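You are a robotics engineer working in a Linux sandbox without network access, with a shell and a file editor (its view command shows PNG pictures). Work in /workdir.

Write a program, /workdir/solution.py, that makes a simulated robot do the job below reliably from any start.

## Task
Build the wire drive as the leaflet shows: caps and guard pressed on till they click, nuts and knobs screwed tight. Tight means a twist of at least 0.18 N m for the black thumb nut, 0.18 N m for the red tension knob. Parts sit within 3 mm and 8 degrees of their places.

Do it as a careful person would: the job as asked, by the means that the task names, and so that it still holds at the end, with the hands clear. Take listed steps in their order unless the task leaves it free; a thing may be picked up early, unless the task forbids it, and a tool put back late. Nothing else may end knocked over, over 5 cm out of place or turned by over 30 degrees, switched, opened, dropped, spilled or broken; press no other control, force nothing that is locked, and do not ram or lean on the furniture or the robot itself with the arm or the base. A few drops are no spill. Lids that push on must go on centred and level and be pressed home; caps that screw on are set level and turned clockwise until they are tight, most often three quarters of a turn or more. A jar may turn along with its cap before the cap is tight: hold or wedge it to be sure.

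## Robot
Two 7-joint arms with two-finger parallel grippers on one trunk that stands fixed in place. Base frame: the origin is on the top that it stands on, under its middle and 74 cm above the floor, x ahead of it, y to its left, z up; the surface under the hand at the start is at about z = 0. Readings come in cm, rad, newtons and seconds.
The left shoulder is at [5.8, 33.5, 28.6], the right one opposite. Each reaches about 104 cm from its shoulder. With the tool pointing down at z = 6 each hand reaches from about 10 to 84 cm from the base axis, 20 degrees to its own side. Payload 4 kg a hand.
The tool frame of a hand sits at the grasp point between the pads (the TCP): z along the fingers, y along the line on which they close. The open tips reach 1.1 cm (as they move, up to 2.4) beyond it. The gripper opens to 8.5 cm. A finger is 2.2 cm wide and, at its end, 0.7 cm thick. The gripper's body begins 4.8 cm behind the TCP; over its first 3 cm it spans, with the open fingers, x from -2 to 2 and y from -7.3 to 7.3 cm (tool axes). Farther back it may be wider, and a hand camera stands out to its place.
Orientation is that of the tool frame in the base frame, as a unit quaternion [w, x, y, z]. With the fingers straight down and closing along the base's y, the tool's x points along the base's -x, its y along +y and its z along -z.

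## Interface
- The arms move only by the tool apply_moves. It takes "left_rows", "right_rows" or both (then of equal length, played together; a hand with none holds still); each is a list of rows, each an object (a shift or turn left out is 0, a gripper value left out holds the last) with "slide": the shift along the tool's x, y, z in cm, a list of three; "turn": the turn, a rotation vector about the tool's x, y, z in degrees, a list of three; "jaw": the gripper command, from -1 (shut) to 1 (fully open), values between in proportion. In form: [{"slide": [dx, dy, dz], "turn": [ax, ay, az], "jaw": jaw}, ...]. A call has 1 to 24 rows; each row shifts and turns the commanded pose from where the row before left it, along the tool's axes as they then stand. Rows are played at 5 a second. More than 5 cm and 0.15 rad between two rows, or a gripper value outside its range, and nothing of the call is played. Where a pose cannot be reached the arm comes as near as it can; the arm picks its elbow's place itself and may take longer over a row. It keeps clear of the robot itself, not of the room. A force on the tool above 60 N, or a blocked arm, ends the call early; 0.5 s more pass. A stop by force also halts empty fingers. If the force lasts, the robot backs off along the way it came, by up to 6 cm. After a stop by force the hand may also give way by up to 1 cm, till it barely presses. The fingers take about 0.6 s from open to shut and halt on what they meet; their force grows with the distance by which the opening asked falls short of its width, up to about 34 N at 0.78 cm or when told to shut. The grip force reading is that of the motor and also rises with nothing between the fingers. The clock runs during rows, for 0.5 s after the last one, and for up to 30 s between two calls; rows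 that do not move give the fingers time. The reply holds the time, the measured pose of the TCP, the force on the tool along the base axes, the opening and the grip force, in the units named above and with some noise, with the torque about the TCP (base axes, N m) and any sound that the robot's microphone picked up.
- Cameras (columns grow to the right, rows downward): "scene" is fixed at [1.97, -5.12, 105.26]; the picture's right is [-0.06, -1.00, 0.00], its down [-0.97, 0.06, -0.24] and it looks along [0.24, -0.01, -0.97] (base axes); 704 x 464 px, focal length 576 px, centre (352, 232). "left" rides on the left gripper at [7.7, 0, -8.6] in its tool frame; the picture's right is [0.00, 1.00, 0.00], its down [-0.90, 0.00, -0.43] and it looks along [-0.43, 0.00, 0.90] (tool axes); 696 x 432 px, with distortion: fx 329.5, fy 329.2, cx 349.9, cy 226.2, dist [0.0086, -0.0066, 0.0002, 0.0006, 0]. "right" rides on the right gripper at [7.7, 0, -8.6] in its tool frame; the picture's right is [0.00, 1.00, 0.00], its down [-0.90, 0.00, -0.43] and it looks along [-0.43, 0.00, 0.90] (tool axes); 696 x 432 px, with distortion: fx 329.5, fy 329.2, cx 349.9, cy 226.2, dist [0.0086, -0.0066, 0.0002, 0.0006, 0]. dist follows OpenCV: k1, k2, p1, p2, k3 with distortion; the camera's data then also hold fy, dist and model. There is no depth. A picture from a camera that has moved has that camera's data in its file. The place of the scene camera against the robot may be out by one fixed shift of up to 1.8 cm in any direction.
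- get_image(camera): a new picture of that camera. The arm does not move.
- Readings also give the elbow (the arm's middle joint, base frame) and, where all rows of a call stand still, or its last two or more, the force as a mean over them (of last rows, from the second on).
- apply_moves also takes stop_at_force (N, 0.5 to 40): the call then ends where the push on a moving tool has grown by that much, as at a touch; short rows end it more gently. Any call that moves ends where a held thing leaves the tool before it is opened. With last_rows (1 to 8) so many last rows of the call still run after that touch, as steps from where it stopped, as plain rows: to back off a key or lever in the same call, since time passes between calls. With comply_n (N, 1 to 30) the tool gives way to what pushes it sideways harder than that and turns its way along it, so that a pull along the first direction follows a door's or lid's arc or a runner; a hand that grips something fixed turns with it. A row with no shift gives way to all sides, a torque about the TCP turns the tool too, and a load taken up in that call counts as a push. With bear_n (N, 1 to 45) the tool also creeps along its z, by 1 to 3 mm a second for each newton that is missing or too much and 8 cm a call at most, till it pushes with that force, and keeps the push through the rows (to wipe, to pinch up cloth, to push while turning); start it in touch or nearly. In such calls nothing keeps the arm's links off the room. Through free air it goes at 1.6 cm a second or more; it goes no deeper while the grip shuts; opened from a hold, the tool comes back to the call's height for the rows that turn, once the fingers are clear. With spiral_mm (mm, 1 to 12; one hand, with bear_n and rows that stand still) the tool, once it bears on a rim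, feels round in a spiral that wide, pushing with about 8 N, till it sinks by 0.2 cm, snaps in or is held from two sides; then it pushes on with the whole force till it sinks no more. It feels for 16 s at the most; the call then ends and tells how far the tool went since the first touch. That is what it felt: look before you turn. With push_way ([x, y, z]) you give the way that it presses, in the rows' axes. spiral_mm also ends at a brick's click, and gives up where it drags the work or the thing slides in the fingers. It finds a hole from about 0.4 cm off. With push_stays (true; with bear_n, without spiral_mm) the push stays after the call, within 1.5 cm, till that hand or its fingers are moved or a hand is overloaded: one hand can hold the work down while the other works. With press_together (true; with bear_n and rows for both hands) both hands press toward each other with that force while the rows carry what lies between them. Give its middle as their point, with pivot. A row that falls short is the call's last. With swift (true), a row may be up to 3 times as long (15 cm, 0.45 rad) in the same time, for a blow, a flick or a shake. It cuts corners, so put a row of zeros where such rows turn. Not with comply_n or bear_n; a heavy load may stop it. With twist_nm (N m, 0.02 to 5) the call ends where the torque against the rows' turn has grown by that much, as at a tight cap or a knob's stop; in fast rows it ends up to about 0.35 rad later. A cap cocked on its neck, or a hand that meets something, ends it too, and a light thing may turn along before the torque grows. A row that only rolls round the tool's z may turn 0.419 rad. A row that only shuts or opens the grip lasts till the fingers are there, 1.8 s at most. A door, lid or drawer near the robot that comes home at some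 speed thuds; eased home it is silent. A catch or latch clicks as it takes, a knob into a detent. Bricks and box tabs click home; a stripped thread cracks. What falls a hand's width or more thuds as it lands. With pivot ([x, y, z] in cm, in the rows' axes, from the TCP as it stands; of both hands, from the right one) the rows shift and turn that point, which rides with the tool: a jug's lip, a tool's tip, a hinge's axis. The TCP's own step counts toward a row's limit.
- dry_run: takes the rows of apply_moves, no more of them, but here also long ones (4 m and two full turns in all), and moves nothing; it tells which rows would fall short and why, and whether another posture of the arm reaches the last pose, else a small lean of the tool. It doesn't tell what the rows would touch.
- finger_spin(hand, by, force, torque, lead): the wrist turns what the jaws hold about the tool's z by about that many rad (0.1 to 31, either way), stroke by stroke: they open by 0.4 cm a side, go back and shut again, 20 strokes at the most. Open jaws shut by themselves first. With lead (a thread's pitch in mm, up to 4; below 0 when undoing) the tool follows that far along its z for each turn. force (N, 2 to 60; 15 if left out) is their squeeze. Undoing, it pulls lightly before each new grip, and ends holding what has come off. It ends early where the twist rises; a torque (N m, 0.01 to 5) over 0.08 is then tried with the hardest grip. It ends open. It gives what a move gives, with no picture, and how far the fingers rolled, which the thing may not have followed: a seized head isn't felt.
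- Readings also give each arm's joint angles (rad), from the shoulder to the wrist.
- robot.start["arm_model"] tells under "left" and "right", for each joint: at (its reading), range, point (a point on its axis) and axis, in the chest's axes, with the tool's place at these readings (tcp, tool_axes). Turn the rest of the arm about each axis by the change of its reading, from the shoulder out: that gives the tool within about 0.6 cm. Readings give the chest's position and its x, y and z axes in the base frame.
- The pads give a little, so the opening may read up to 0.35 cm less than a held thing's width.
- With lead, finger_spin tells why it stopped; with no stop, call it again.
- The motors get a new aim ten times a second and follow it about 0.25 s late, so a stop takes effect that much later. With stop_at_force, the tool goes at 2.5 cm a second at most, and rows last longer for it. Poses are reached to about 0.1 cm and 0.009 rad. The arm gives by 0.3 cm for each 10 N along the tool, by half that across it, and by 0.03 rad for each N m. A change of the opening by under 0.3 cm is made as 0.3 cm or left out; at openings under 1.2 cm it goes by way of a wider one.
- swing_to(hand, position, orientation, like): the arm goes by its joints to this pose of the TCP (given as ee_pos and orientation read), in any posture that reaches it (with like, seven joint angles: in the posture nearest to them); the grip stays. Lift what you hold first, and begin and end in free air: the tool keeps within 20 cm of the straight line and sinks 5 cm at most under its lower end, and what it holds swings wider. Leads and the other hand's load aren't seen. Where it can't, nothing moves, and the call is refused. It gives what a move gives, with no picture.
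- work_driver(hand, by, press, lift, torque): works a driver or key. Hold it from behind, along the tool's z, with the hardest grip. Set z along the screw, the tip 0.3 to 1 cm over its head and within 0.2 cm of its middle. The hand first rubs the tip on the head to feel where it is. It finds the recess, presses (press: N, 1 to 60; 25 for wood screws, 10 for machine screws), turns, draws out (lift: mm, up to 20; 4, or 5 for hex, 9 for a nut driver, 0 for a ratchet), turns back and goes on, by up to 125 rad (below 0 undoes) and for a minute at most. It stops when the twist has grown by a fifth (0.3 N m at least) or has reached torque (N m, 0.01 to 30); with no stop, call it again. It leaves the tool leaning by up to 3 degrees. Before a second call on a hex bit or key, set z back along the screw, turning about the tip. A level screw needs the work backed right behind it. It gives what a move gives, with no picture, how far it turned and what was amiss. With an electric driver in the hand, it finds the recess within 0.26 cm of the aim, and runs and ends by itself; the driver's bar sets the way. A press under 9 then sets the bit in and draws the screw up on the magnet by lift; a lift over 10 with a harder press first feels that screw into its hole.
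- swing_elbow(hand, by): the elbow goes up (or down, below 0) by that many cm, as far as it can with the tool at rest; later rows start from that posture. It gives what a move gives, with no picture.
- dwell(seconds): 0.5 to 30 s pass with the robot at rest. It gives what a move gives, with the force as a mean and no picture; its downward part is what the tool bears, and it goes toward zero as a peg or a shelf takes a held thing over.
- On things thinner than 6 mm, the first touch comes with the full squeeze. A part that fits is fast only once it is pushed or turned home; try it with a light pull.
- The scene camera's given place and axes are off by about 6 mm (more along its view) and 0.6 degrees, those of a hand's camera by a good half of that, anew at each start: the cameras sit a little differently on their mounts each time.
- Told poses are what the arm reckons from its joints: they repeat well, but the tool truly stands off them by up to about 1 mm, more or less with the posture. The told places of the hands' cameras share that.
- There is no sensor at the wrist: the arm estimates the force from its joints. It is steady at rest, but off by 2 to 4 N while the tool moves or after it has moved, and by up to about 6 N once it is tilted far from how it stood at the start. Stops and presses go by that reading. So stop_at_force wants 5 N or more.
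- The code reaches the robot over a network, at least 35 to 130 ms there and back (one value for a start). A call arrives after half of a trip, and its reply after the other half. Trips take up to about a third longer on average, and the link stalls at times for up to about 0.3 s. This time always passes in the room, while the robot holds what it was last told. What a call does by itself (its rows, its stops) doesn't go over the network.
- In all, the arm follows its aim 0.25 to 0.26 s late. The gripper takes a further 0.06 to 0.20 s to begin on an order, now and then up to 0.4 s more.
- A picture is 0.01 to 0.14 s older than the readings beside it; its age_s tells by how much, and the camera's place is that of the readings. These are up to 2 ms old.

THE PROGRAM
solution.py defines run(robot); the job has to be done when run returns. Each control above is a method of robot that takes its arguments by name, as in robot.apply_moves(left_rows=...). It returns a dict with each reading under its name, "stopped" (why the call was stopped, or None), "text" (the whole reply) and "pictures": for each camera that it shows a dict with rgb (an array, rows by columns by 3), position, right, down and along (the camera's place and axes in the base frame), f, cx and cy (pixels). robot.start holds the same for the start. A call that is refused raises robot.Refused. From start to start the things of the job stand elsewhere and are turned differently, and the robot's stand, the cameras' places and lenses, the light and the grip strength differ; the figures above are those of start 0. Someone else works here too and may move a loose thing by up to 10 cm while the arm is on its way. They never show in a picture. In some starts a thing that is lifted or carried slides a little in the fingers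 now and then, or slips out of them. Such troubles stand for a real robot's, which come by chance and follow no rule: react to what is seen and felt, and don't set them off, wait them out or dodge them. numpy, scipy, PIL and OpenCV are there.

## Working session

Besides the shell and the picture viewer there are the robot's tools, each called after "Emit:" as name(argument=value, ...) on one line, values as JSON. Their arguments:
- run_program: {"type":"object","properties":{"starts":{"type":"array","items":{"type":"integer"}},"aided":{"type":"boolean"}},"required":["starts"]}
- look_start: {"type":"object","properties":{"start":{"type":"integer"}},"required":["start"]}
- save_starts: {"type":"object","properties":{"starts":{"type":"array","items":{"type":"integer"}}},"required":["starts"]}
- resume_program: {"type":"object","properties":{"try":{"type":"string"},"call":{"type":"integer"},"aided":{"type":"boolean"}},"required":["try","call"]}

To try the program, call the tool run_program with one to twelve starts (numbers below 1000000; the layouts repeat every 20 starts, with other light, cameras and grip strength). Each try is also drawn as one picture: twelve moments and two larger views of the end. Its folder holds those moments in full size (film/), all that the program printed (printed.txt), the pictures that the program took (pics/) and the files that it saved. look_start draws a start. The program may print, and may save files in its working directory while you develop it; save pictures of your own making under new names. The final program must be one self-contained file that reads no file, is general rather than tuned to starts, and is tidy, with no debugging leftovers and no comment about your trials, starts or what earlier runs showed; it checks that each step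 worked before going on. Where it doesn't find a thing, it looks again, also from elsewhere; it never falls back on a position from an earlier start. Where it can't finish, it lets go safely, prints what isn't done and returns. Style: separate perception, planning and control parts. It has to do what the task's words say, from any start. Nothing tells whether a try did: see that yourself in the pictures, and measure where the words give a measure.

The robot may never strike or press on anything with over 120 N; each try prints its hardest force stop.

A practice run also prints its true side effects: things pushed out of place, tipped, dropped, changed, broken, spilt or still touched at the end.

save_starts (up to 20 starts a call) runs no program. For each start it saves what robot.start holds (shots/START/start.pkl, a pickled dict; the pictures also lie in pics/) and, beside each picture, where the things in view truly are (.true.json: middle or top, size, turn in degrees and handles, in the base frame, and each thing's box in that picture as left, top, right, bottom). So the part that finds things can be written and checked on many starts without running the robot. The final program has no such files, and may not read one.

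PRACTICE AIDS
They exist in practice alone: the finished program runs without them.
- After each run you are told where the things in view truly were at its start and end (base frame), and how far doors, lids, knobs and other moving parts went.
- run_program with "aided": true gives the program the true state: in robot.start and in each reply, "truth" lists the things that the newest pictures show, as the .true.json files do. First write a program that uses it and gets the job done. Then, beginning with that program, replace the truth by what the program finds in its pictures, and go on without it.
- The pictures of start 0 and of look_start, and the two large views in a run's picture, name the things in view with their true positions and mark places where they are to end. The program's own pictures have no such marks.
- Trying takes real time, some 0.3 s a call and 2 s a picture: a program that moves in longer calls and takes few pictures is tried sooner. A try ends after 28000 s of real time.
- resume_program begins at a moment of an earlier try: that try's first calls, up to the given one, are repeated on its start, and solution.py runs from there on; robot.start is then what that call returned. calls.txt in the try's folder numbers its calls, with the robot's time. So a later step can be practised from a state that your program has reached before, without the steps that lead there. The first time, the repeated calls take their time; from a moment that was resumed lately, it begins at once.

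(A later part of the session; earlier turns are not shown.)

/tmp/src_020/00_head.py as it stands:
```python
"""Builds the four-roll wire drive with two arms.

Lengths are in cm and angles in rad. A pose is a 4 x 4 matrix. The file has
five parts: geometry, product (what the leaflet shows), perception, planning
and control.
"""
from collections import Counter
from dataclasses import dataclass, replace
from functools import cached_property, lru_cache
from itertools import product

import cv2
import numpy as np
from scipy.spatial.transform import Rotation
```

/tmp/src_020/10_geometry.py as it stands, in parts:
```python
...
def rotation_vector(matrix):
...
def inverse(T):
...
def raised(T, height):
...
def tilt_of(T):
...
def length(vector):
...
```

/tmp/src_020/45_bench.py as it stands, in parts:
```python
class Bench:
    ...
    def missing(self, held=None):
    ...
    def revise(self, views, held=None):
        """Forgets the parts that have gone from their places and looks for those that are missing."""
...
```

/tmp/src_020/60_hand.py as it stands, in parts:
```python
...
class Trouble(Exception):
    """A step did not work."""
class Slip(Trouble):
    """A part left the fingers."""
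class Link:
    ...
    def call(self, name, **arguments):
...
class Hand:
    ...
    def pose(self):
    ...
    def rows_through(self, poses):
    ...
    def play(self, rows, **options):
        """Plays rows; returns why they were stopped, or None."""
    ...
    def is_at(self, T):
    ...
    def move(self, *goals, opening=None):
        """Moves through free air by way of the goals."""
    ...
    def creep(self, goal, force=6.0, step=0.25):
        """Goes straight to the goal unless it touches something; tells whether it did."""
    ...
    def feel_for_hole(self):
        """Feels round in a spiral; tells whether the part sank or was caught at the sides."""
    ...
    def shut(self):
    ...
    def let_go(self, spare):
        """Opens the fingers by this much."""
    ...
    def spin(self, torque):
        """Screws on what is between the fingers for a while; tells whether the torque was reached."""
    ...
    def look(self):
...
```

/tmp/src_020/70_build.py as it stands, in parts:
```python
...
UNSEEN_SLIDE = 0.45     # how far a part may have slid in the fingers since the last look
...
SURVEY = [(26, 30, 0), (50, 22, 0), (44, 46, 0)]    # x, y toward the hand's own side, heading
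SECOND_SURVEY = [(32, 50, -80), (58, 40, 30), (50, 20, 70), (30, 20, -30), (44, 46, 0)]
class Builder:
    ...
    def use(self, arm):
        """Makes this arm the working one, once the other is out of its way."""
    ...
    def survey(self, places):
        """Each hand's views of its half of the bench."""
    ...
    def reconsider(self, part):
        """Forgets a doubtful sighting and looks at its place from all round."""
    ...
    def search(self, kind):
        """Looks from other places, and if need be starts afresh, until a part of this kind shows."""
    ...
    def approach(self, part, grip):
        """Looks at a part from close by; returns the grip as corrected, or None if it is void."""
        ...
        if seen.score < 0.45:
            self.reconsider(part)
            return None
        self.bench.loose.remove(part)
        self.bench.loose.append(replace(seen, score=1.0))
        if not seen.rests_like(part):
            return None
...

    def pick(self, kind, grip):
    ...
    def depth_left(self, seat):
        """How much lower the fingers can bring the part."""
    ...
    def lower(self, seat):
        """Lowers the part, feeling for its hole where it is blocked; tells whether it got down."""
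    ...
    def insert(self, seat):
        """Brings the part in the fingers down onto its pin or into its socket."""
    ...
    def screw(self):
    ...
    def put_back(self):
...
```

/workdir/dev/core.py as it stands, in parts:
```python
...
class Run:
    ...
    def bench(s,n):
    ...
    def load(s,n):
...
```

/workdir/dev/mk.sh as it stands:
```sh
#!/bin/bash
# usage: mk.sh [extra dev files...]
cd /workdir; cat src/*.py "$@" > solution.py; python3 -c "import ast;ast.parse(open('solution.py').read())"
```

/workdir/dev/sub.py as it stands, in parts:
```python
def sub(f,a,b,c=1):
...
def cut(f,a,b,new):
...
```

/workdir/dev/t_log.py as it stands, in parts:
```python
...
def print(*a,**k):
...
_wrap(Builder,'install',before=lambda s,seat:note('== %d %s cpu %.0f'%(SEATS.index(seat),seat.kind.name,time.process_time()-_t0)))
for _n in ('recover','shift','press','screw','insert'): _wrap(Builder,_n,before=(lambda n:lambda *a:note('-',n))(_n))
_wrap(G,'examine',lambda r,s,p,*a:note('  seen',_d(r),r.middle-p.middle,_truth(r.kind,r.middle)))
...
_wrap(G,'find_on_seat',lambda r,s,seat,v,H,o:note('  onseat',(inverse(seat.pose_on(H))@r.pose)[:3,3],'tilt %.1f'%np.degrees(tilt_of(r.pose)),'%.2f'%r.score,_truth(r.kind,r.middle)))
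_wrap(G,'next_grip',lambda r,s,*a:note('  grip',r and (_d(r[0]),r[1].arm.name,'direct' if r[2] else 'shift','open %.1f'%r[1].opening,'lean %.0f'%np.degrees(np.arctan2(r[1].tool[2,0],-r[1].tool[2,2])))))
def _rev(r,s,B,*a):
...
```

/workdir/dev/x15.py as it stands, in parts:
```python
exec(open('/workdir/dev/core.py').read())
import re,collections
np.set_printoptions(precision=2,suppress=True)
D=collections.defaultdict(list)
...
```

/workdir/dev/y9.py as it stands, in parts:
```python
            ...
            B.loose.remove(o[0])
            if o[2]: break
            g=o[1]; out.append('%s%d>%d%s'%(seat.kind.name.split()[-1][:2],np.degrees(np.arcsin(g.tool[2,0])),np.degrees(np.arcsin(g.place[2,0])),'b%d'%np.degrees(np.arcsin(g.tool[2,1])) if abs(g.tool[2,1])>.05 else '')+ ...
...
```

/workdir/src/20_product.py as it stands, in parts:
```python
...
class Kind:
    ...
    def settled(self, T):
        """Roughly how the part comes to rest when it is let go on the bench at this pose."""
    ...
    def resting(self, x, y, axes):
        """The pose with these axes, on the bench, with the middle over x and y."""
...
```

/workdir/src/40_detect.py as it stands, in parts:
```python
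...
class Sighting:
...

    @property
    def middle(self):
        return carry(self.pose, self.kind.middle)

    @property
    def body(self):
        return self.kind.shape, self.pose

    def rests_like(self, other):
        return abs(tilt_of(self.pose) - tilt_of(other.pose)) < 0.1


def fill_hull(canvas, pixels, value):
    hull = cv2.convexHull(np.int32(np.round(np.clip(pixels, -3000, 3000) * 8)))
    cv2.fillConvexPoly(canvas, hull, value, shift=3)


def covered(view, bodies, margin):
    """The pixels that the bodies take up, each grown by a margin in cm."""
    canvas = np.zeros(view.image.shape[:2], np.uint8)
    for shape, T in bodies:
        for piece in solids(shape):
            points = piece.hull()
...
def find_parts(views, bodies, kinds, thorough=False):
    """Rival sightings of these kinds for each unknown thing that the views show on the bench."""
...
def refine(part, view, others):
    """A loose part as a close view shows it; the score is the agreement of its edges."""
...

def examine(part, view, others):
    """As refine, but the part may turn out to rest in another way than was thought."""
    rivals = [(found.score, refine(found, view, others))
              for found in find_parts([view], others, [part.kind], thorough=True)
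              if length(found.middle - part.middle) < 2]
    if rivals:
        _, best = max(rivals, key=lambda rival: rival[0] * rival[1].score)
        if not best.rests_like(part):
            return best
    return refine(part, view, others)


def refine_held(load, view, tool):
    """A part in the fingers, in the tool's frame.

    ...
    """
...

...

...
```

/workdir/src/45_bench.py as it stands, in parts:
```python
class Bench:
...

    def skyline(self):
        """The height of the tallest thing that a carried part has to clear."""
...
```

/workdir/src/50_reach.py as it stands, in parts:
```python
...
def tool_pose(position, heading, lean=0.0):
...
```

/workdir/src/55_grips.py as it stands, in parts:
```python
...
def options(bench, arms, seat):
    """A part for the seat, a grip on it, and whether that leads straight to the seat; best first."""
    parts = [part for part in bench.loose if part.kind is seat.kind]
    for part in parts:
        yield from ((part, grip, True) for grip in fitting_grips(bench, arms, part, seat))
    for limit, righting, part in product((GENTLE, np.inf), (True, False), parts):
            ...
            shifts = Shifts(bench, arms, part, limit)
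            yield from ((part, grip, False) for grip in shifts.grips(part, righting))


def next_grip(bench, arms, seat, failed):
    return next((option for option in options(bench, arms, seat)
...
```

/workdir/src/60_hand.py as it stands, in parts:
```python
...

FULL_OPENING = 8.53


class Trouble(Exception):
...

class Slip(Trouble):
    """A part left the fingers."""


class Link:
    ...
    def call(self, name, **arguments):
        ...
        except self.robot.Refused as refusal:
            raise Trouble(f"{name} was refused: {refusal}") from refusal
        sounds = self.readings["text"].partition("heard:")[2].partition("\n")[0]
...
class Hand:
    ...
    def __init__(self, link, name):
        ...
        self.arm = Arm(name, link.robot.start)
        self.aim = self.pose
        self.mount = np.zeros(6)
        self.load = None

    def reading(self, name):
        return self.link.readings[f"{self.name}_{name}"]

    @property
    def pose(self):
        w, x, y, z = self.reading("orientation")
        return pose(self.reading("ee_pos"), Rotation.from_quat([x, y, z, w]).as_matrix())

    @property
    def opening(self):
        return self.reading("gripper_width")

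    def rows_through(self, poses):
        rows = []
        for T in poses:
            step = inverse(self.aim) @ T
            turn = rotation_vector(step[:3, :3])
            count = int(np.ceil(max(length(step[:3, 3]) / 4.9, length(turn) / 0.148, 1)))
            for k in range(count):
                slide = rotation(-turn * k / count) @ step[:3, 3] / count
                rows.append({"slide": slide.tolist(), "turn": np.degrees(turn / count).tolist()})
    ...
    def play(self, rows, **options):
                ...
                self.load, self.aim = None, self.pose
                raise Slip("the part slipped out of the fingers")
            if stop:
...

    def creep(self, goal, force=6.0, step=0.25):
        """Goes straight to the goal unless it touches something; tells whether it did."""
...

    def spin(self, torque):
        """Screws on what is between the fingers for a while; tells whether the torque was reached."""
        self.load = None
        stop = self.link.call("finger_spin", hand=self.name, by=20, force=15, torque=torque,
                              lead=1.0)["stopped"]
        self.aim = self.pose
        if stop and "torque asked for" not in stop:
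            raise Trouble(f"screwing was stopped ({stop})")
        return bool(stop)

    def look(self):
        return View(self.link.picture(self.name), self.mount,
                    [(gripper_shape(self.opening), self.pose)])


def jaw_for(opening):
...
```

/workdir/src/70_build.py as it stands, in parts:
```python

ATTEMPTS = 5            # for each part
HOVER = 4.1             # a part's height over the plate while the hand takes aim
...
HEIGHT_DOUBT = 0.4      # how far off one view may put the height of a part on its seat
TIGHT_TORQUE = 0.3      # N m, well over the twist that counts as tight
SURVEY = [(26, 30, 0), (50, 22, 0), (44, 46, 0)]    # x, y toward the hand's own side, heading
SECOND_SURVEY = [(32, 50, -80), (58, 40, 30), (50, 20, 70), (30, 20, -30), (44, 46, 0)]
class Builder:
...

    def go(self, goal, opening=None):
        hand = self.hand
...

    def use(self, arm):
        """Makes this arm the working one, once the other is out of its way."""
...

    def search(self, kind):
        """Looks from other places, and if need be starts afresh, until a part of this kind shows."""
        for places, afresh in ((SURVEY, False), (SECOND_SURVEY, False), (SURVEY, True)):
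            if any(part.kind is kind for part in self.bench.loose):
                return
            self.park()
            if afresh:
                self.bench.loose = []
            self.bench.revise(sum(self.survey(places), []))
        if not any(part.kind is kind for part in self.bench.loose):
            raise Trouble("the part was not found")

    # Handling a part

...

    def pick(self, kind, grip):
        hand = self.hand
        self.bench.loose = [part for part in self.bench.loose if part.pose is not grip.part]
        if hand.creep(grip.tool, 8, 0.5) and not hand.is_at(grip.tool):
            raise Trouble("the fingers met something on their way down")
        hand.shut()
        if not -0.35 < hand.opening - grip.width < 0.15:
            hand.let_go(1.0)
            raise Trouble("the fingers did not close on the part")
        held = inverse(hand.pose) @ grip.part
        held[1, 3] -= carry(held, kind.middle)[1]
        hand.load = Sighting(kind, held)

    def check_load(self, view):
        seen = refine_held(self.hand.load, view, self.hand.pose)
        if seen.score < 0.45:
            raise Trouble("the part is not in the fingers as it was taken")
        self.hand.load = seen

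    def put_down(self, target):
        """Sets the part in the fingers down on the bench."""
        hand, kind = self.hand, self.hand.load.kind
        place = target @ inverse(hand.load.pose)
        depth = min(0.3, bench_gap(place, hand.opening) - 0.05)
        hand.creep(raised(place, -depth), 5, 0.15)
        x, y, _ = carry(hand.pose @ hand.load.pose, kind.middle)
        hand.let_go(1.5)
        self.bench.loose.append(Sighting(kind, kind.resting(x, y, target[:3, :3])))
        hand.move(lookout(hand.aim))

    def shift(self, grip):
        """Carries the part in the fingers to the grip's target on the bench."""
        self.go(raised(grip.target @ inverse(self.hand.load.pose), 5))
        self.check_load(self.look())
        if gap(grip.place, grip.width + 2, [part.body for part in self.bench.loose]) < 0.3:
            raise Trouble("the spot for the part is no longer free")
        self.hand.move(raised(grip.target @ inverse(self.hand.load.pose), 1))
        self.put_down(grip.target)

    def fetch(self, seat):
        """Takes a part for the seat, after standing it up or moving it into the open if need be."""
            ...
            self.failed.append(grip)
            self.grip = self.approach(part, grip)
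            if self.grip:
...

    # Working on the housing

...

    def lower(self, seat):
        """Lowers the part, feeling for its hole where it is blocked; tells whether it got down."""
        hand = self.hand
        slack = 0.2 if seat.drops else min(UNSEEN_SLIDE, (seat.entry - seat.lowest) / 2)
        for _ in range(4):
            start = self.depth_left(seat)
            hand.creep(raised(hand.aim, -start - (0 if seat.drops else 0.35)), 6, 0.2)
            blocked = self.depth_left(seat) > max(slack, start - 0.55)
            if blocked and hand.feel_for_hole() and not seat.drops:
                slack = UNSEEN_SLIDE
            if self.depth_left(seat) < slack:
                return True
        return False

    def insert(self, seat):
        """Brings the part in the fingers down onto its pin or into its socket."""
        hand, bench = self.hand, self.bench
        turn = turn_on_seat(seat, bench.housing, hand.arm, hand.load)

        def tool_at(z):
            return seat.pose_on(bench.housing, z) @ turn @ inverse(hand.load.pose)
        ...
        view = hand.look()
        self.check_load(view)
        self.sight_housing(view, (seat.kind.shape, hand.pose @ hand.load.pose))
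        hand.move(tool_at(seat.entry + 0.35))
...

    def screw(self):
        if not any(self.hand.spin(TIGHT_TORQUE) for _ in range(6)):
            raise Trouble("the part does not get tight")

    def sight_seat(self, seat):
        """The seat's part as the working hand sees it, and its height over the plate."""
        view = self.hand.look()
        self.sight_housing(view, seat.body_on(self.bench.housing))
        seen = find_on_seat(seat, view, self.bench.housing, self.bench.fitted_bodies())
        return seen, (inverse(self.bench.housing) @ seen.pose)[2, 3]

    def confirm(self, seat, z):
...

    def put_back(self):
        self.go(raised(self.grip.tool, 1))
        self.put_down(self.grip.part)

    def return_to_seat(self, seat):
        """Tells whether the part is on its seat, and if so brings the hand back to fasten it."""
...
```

```bash
cd /workdir; python3 - <<'E'
exec(open('/workdir/dev/sub.py').read())
f='src/60_hand.py'
sub(f,'''FULL_OPENING = 8.53
''','''FULL_OPENING = 8.53
EASY_POSTURE = [0, 0.2, 0, 1.5, 0, 1.4, 0]
''')
sub(f,'''class Slip(Trouble):
    """A part left the fingers."""
''','''class Shortfall(Trouble):
    """The arm did not reach a pose."""
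''')
sub(f,'raise Slip(','raise Trouble(')
cut(f,'            self.aim = self.pose\n            if stop:\n                break\n','    def creep(','''            self.aim = self.pose
            if stop:
                raise Trouble(f"the {self.name} hand was stopped ({stop})")
        self.fell_short = True
        raise Shortfall(f"the {self.name} hand did not arrive")

    @property
    def is_cramped(self):
        """Whether the arm has fallen short, or its wrist has bent over backward."""
        return self.fell_short or self.reading("joint angles")[5] < 0

    def stretch(self, goal):
        """Rises, and swings by the joints to the goal, into an easy posture."""
        self.play(self.rows_through([raised(self.aim, max(goal[2, 3] - self.aim[2, 3], 0))]))
        x, y, z, w = Rotation.from_matrix(goal[:3, :3]).as_quat()
        self.fell_short = False
        try:
            self.link.call("swing_to", hand=self.name, position=goal[:3, 3].tolist(),
                           orientation=[w, x, y, z], like=EASY_POSTURE)
        except Trouble as trouble:
            print(trouble)
        self.aim = self.pose

''')
sub(f,'''        self.load = None

    def reading''','''        self.load = None
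        self.fell_short = False

    def reading''')
cut(f,'    def spin(','    def look(','''    def spin(self, torque):
        """Screws on what is between the fingers for a while; returns the twist that ended it, or 0."""
        self.load = None
        stop = self.link.call("finger_spin", hand=self.name, by=20, force=15, torque=torque,
                              lead=1.0)["stopped"]
        self.aim = self.pose
        if not stop:
            return 0.0
        if "torque asked for" in stop:
            return torque
        if reached := re.search(r"at about ([0-9.]+) N m", stop):
            return float(reached[1])
        raise Trouble(f"screwing was stopped ({stop})")

''')
sub('src/00_head.py','from collections','import re\nfrom collections')

f='src/55_grips.py'
sub(f,'''def next_grip(''','''def spare_place(bench, arms, kind, grip):
    """Where a part in the fingers can be put down as it lay: at a free spot, or else where it was."""
    shifts = Shifts(bench, arms, Sighting(kind, grip.part), np.inf)
    bound = shifts.bound(replace(grip, target=kind.resting(0, 0, grip.part[:3, :3])), kind)
    return bound.target if bound else grip.part


def next_grip(''')

f='src/70_build.py'
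sub(f,'ATTEMPTS = 5            # for each part','ATTEMPTS = 8            # for each part')
sub(f,'''TIGHT_TORQUE = 0.3      # N m, well over the twist that counts as tight
''','''TIGHT = 0.2             # N m, a little over the twist that counts as tight
SCREWING_TORQUE = 0.3   # N m
''')
cut(f,'    def go(self','    def use(','''    @property
    def parking(self):
        return tool_pose((44, 46 * self.hand.arm.side, 34), 0)

    def go(self, goal, opening=None, tries=2):
        """Goes to the goal over everything, if need be from a fresh posture."""
        hand = self.hand
        if hand.is_cramped:
            hand.stretch(self.parking)
        way = transit(self.bench, hand.arm, hand.aim, goal, opening or hand.opening, hand.load)
        try:
            hand.move(*way, opening=opening)
        except Shortfall:
            if tries == 1:
                raise
            self.go(goal, opening, tries - 1)

    def park(self):
        if length((self.hand.aim - self.parking)[:3, 3]) > 1:
            self.go(self.parking)

''')
cut(f,'    def search(','    # Handling a part','''    def search(self, kind):
        """Looks from other places, and if need be starts afresh, until no part of a kind is missing."""
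        for places, afresh in ((SURVEY, False), (SECOND_SURVEY, False), (SURVEY, True)):
            if kind in self.bench.missing():
                self.park()
                if afresh:
                    self.bench.loose = []
                self.bench.revise(sum(self.survey(places), []))
        if not self.bench.parts(kind):
            raise Trouble("the part was not found")

''')
cut(f,'    def pick(','    # Working on the housing','''    def pick(self, kind, grip):
        hand = self.hand
        self.bench.loose = [part for part in self.bench.loose if part.pose is not grip.part]
        hand.creep(grip.tool, 8, 0.5)
        if not hand.is_at(grip.tool):
            raise Trouble("the fingers did not get down to the part")
        hand.shut()
        leeway = 0.25 if grip.target is None else 0.45
        if abs(hand.opening + 0.1 - grip.width) > leeway:
            hand.let_go(grip.opening - hand.opening)
            raise Trouble("the fingers did not close on the part")
        held = inverse(hand.pose) @ grip.part
        held[1, 3] = (inverse(grip.tool) @ grip.part)[1, 3]
        hand.load = Sighting(kind, held)

    def check_load(self, view):
        """Corrects the pose of the part in the fingers; tells whether it showed as expected."""
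        seen = refine_held(self.hand.load, view, self.hand.pose)
        if seen.score > 0.4:
            self.hand.load = seen
        return seen.score > 0.4

    def put_down(self, target):
        """Carries the part in the fingers to a place on the bench and sets it down."""
        hand, kind = self.hand, self.hand.load.kind
        self.go(raised(target @ inverse(hand.load.pose), 5))
        self.check_load(self.look())
        place = target @ inverse(hand.load.pose)
        others = [part.body for part in self.bench.loose]
        if gap(place, hand.opening + 2, others) < 0.3:
            raise Trouble("the spot for the part is no longer free")
        hand.move(raised(place, 2))
        hand.creep(raised(place, -min(0.3, bench_gap(place, hand.opening) - 0.05)), 5, 0.2)
        released = hand.pose @ hand.load.pose
        hand.let_go(1.5)
        self.bench.loose.append(Sighting(kind, kind.settled(released)))
        hand.move(lookout(hand.aim))

    def fetch(self, seat):
        """Takes a part for the seat, after standing it up or moving it into the open if need be."""
        searched = False
        for _ in range(10):
            if seat.kind in self.bench.missing() and not (searched and self.bench.parts(seat.kind)):
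                searched = True
                self.search(seat.kind)
            option = next_grip(self.bench, self.arms, seat, self.failed)
            if not option:
                self.failed = []
                self.reconsider(min(self.bench.parts(seat.kind), key=lambda part: part.score))
                raise Trouble("there is no way to take the part")
            part, grip = option
            self.failed.append(grip)
            self.grip = self.approach(part, grip)
            if self.grip:
                self.pick(seat.kind, self.grip)
                self.failed.pop()
                if self.grip.target is None:
                    return
                self.put_down(self.grip.target)
        raise Trouble("the part could not be taken")

''')
cut(f,'    def lower(','    def insert(','''    def lower(self, seat):
        """Lowers the part, feeling for its hole where it is blocked; tells whether it got down.

        A nut or knob stands hardly higher on its stud's end than on its thread,
        so its hole is always felt for.
        """
        hand, screwed = self.hand, seat.kind.fastening == "screw"
        slack = 0.2 if seat.drops else min(UNSEEN_SLIDE, (seat.entry - seat.lowest) / 2)
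        for _ in range(4):
            start = self.depth_left(seat)
            hand.creep(raised(hand.aim, -start - (0 if seat.drops else 0.35)), 6, 0.2)
            blocked = self.depth_left(seat) > max(slack, start - 0.55)
            caught = (blocked or screwed) and hand.feel_for_hole()
            if caught and not seat.drops:
                slack = UNSEEN_SLIDE
            if self.depth_left(seat) < slack and (caught or not screwed):
                return True
        return False

''')
sub(f,'''        self.check_load(view)
        self.sight_housing''','''        if not self.check_load(view):
            raise Trouble("the part is not in the fingers as it was taken")
        self.sight_housing''')
cut(f,'    def screw(','    def sight_seat','''    def screw(self):
        start = self.hand.pose
        for _ in range(6):
            twist = self.hand.spin(SCREWING_TORQUE)
            if length((self.hand.pose - start)[:2, 3]) > 0.55:
                raise Trouble("the part has left its thread")
            if twist >= TIGHT:
                return
        raise Trouble("the part does not get tight")

''')
cut(f,'    def put_back(','    def return_to_seat','''    def put_back(self):
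        self.put_down(spare_place(self.bench, self.arms, self.hand.load.kind, self.grip))

''')
f='src/55_grips.py'
sub(f,'"""A part for the seat, a grip on it, and whether that leads straight to the seat; best first."""\n    parts = [part for part in bench.loose if part.kind is seat.kind]','"""Parts for the seat, each with a grip on it; best first."""\n    parts = bench.parts(seat.kind)')
sub(f,'(part, grip, True)','(part, grip)'); sub(f,'(part, grip, False)','(part, grip)')
sub('src/45_bench.py','''    def skyline(''','''    def parts(self, kind):
        return [part for part in self.loose if part.kind is kind]

    def skyline(''')
f='src/40_detect.py'
cut(f,'def examine(','def refine_held','''def examine(part, view, others):
    """As refine, but the part may turn out to rest in another way than was thought."""
    seen = refine(part, view, others)
    rivals = [(found.score, refine(found, view, others))
              for found in find_parts([view], others, [part.kind], thorough=True)
              if length(found.middle - part.middle) < 2]
    _, best = max(rivals, key=lambda rival: rival[0] * rival[1].score, default=(0, seen))
    return best if best.score > seen.score + 0.1 or not best.rests_like(part) else seen


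''')
sub('dev/t_log.py',"'direct' if r[2] else 'shift'","'direct' if r[1].target is None else 'shift'")
sub('dev/t_log.py',"'recover','shift','press'","'recover','put_down','press'")
sub('dev/y9.py','if o[2]: break','if o[1].target is None: break')
E
grep -n "o\[2\]\|direct" dev/y5.py dev/x*.py | head; cat dev/x15.py; cat dev/x8.py
```

```text
dev/y5.py:11:        if o[2]: return k,p
exec(open('/workdir/dev/core.py').read())
import re,collections
np.set_printoptions(precision=2,suppress=True)
D=collections.defaultdict(list)
for r in sorted(glob.glob('runs/%s*'%sys.argv[1])):
    R=Run(r[5:]); L=open(r+'/trace.txt').read().split('\n')
    for i,l in enumerate(L):
        m=re.match(r'  seen ([a-z ]+?)(\*\d+)? \[(.*?)\] ([\d.]+)',l)
        if not m: continue
        kind=next(k for k in KINDS if k.name==m[1]); pt=np.array(m[3].split(),float)
        n=int(next(x for x in L[i::-1] if 'picture' in x).split()[0][1:]); v=R.view(n); B=R.bench(n)
        part=min(B.loose,key=lambda p:length(p.middle-pt)); s=examine(part,v,B.bodies(without=part))
        D[kind.name+(m[2] or '')].append(s.score)
        if not s.rests_like(part) or (part.kind is not KNOB and tilt_of(s.pose)>.1): print(r[9:],n,kind.name,np.degrees([tilt_of(part.pose),tilt_of(s.pose)]),m[4],round(s.score,2))
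for k,v in D.items(): print(k,len(v),np.percentile(v,[0,10,50,100]))
exec(open('/workdir/dev/core.py').read())
import time
np.set_printoptions(precision=2,suppress=True)
def truth(s):
    seen={}
    for f in glob.glob('/workdir/shots/%d/pics/*.true.json'%(s%20)):
        t=json.load(open(f))
        for x in (t if isinstance(t,list) else t['things']):
            if 'centre' in x: seen[(x['name'],tuple(x['centre']))]=x
    return list(seen.values())
for r in sorted(sum([glob.glob('runs/'+a+'*') for a in sys.argv[1:]],[])):
    R=Run(r[5:]); ns=[n for n in R.ns() if R.e(n)['housing'] is None]; views=[R.view(n) for n in ns]
    B=Bench(R.start); B.housing=next(x['housing'] for x in R.log if x['housing'] is not None); t=time.time(); B.chart(views)
    L=B.fixtures[-1][1]; g=B.map.leaflet()
    print(r[5:],'leaflet',L[:2,3],(g-L)[:2,3],'%.1f'%np.degrees(np.arctan2(-L[0,1],L[1,1])),'missing',[k.name for k in B.missing()],'%.0fs'%(time.time()-t))
    for p in B.loose:
        fallen=tilt_of(p.pose)>.1
        if p.score<.55 or fallen!=(p.kind is KNOB): print('    ',p.kind.name,p.middle,round(np.degrees(tilt_of(p.pose))),round(p.score,2))
    for x in truth(int(r.split('start')[1])):
        d=min([length(p.middle[:2]-x['centre'][:2]) for p in B.loose if p.kind.name==x['name']]+[99])
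        if d>.4: print('    OFF',x['name'],x['centre'],round(d,2))
```

```bash
cd /workdir; python3 - <<'E'
exec(open('/workdir/dev/sub.py').read())
f='src/70_build.py'
sub(f,'''            self.reconsider(part)
            return None
''','''            self.reconsider(part)
            raise Trouble("the part does not show clearly")
''')
sub(f,'if not seen.rests_like(part):','if not seen.is_near(part):')
sub(f,'''                self.pick(seat.kind, self.grip)
                self.failed.pop()
                if self.grip.target is None:
                    return
                self.put_down(self.grip.target)
''','''                self.pick(seat.kind, self.grip)
            self.failed.pop()
            if self.grip and self.grip.target is None:
                return
            if self.grip:
                self.put_down(self.grip.target)
''')
sub('src/40_detect.py','''        return abs(tilt_of(self.pose) - tilt_of(other.pose)) < 0.1
''','''        return abs(tilt_of(self.pose) - tilt_of(other.pose)) < 0.1

    def is_near(self, other):
        turn = rotation_vector(self.pose[:3, :3] @ other.pose[:3, :3].T)
        return self.rests_like(other) and length(self.middle - other.middle) < 0.6 and length(turn) < 0.3
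''')
sub('dev/y5.py','if o[2]:','if o[1].target is None:')
E
export OMP_NUM_THREADS=1 OPENBLAS_NUM_THREADS=1; (python3 dev/x15.py 020 > /tmp/x15 2>&1 & python3 dev/x8.py 020 > /tmp/x8 2>&1; wait); cat /tmp/x15 /tmp/x8 | cut -c1-150
```

```text
start11 292 black thumb nut [72. 72.] 0.76 0.76
start28 323 black thumb nut [180. 180.] 0.83 0.83
start28 333 black thumb nut [90. 72.] 0.71 0.71
start28 343 black thumb nut [72. 72.] 0.62 0.62
blue wire guide 13 [0.95 0.96 0.98 1.  ]
white wire guide 18 [0.81 0.93 0.97 1.  ]
green wire guide 16 [0.89 0.96 0.98 1.  ]
small gear 20 [0.6  0.64 0.7  0.76]
large gear 31 [0.64 0.65 0.7  0.77]
pressure arm 34 [0.83 0.91 0.96 1.  ]
grooved feed roll 27 [0.89 0.9  0.95 0.99]
pressure roll 29 [0.76 0.78 0.88 0.97]
gear guard 13 [0.87 0.88 0.9  0.97]
axle cap 29 [0.8  0.85 0.88 0.99]
black thumb nut 26 [0.91 0.92 0.96 0.97]
black thumb nut*72 3 [0.62 0.64 0.71 0.76]
red tension knob*79 43 [0.77 0.79 0.84 0.93]
red tension knob 13 [0.77 0.78 0.81 0.84]
black thumb nut*180 1 [0.83 0.83 0.83 0.83]
020_start11 leaflet [51.74 -4.83] [0.26 0.83] -0.4 missing [] 5s
020_start12 leaflet [55.47 14.64] [0.53 0.36] -1.6 missing [] 5s
     black thumb nut [30.86 59.81  1.5 ] 0 0.51
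020_start13 leaflet [ 51.44 -15.96] [0.56 0.96] 0.4 missing [] 5s
020_start14 leaflet [53.99  4.61] [ 0.01 -0.61] 1.1 missing [] 6s
020_start15 leaflet [54.12 -2.76] [-0.12  0.76] -2.8 missing [] 5s
020_start16 leaflet [49.14 -1.5 ] [0.86 0.5 ] -0.8 missing [] 5s
     pressure roll [10.93 -3.46  0.56] 0 0.54
020_start17 leaflet [ 51.44 -15.07] [0.56 0.07] -2.2 missing [] 6s
020_start18 leaflet [53.97 -8.8 ] [ 0.03 -0.2 ] 0.7 missing [] 5s
     green wire guide [45.65 -1.    2.  ] 0 0.44
020_start19 leaflet [54.72  5.24] [ 0.28 -0.24] 0.3 missing [] 6s
     red tension knob [ 34.14 -34.65   1.1 ] 79 0.54
020_start25 leaflet [ 53.34 -13.55] [ 0.66 -0.45] 3.4 missing [] 6s
     black thumb nut [10.86  4.83  1.5 ] 0 0.53
020_start26 leaflet [ 49.5  -11.41] [0.5  0.41] 0.5 missing [] 6s
     pressure arm [ 15.49 -42.95   1.08] 115 0.59
     pressure arm [ 37.38 -43.31   1.52] 0 0.53
    OFF pressure arm [15.5, -42.5, 1.6] 0.45
020_start28 leaflet [51.9   6.32] [0.1  0.68] -1.0 missing ['pressure roll'] 6s
    OFF pressure roll [10.0, -20.1, 0.6] 36.01
```

```bash
cd /workdir; dev/mk.sh dev/t_log.py; python3 dev/lint.py; python3 -m pyflakes solution.py 2>/dev/null | head
```

```text
undefined set()
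unused ['run']
self attrs unknown set()
long lines 36
```

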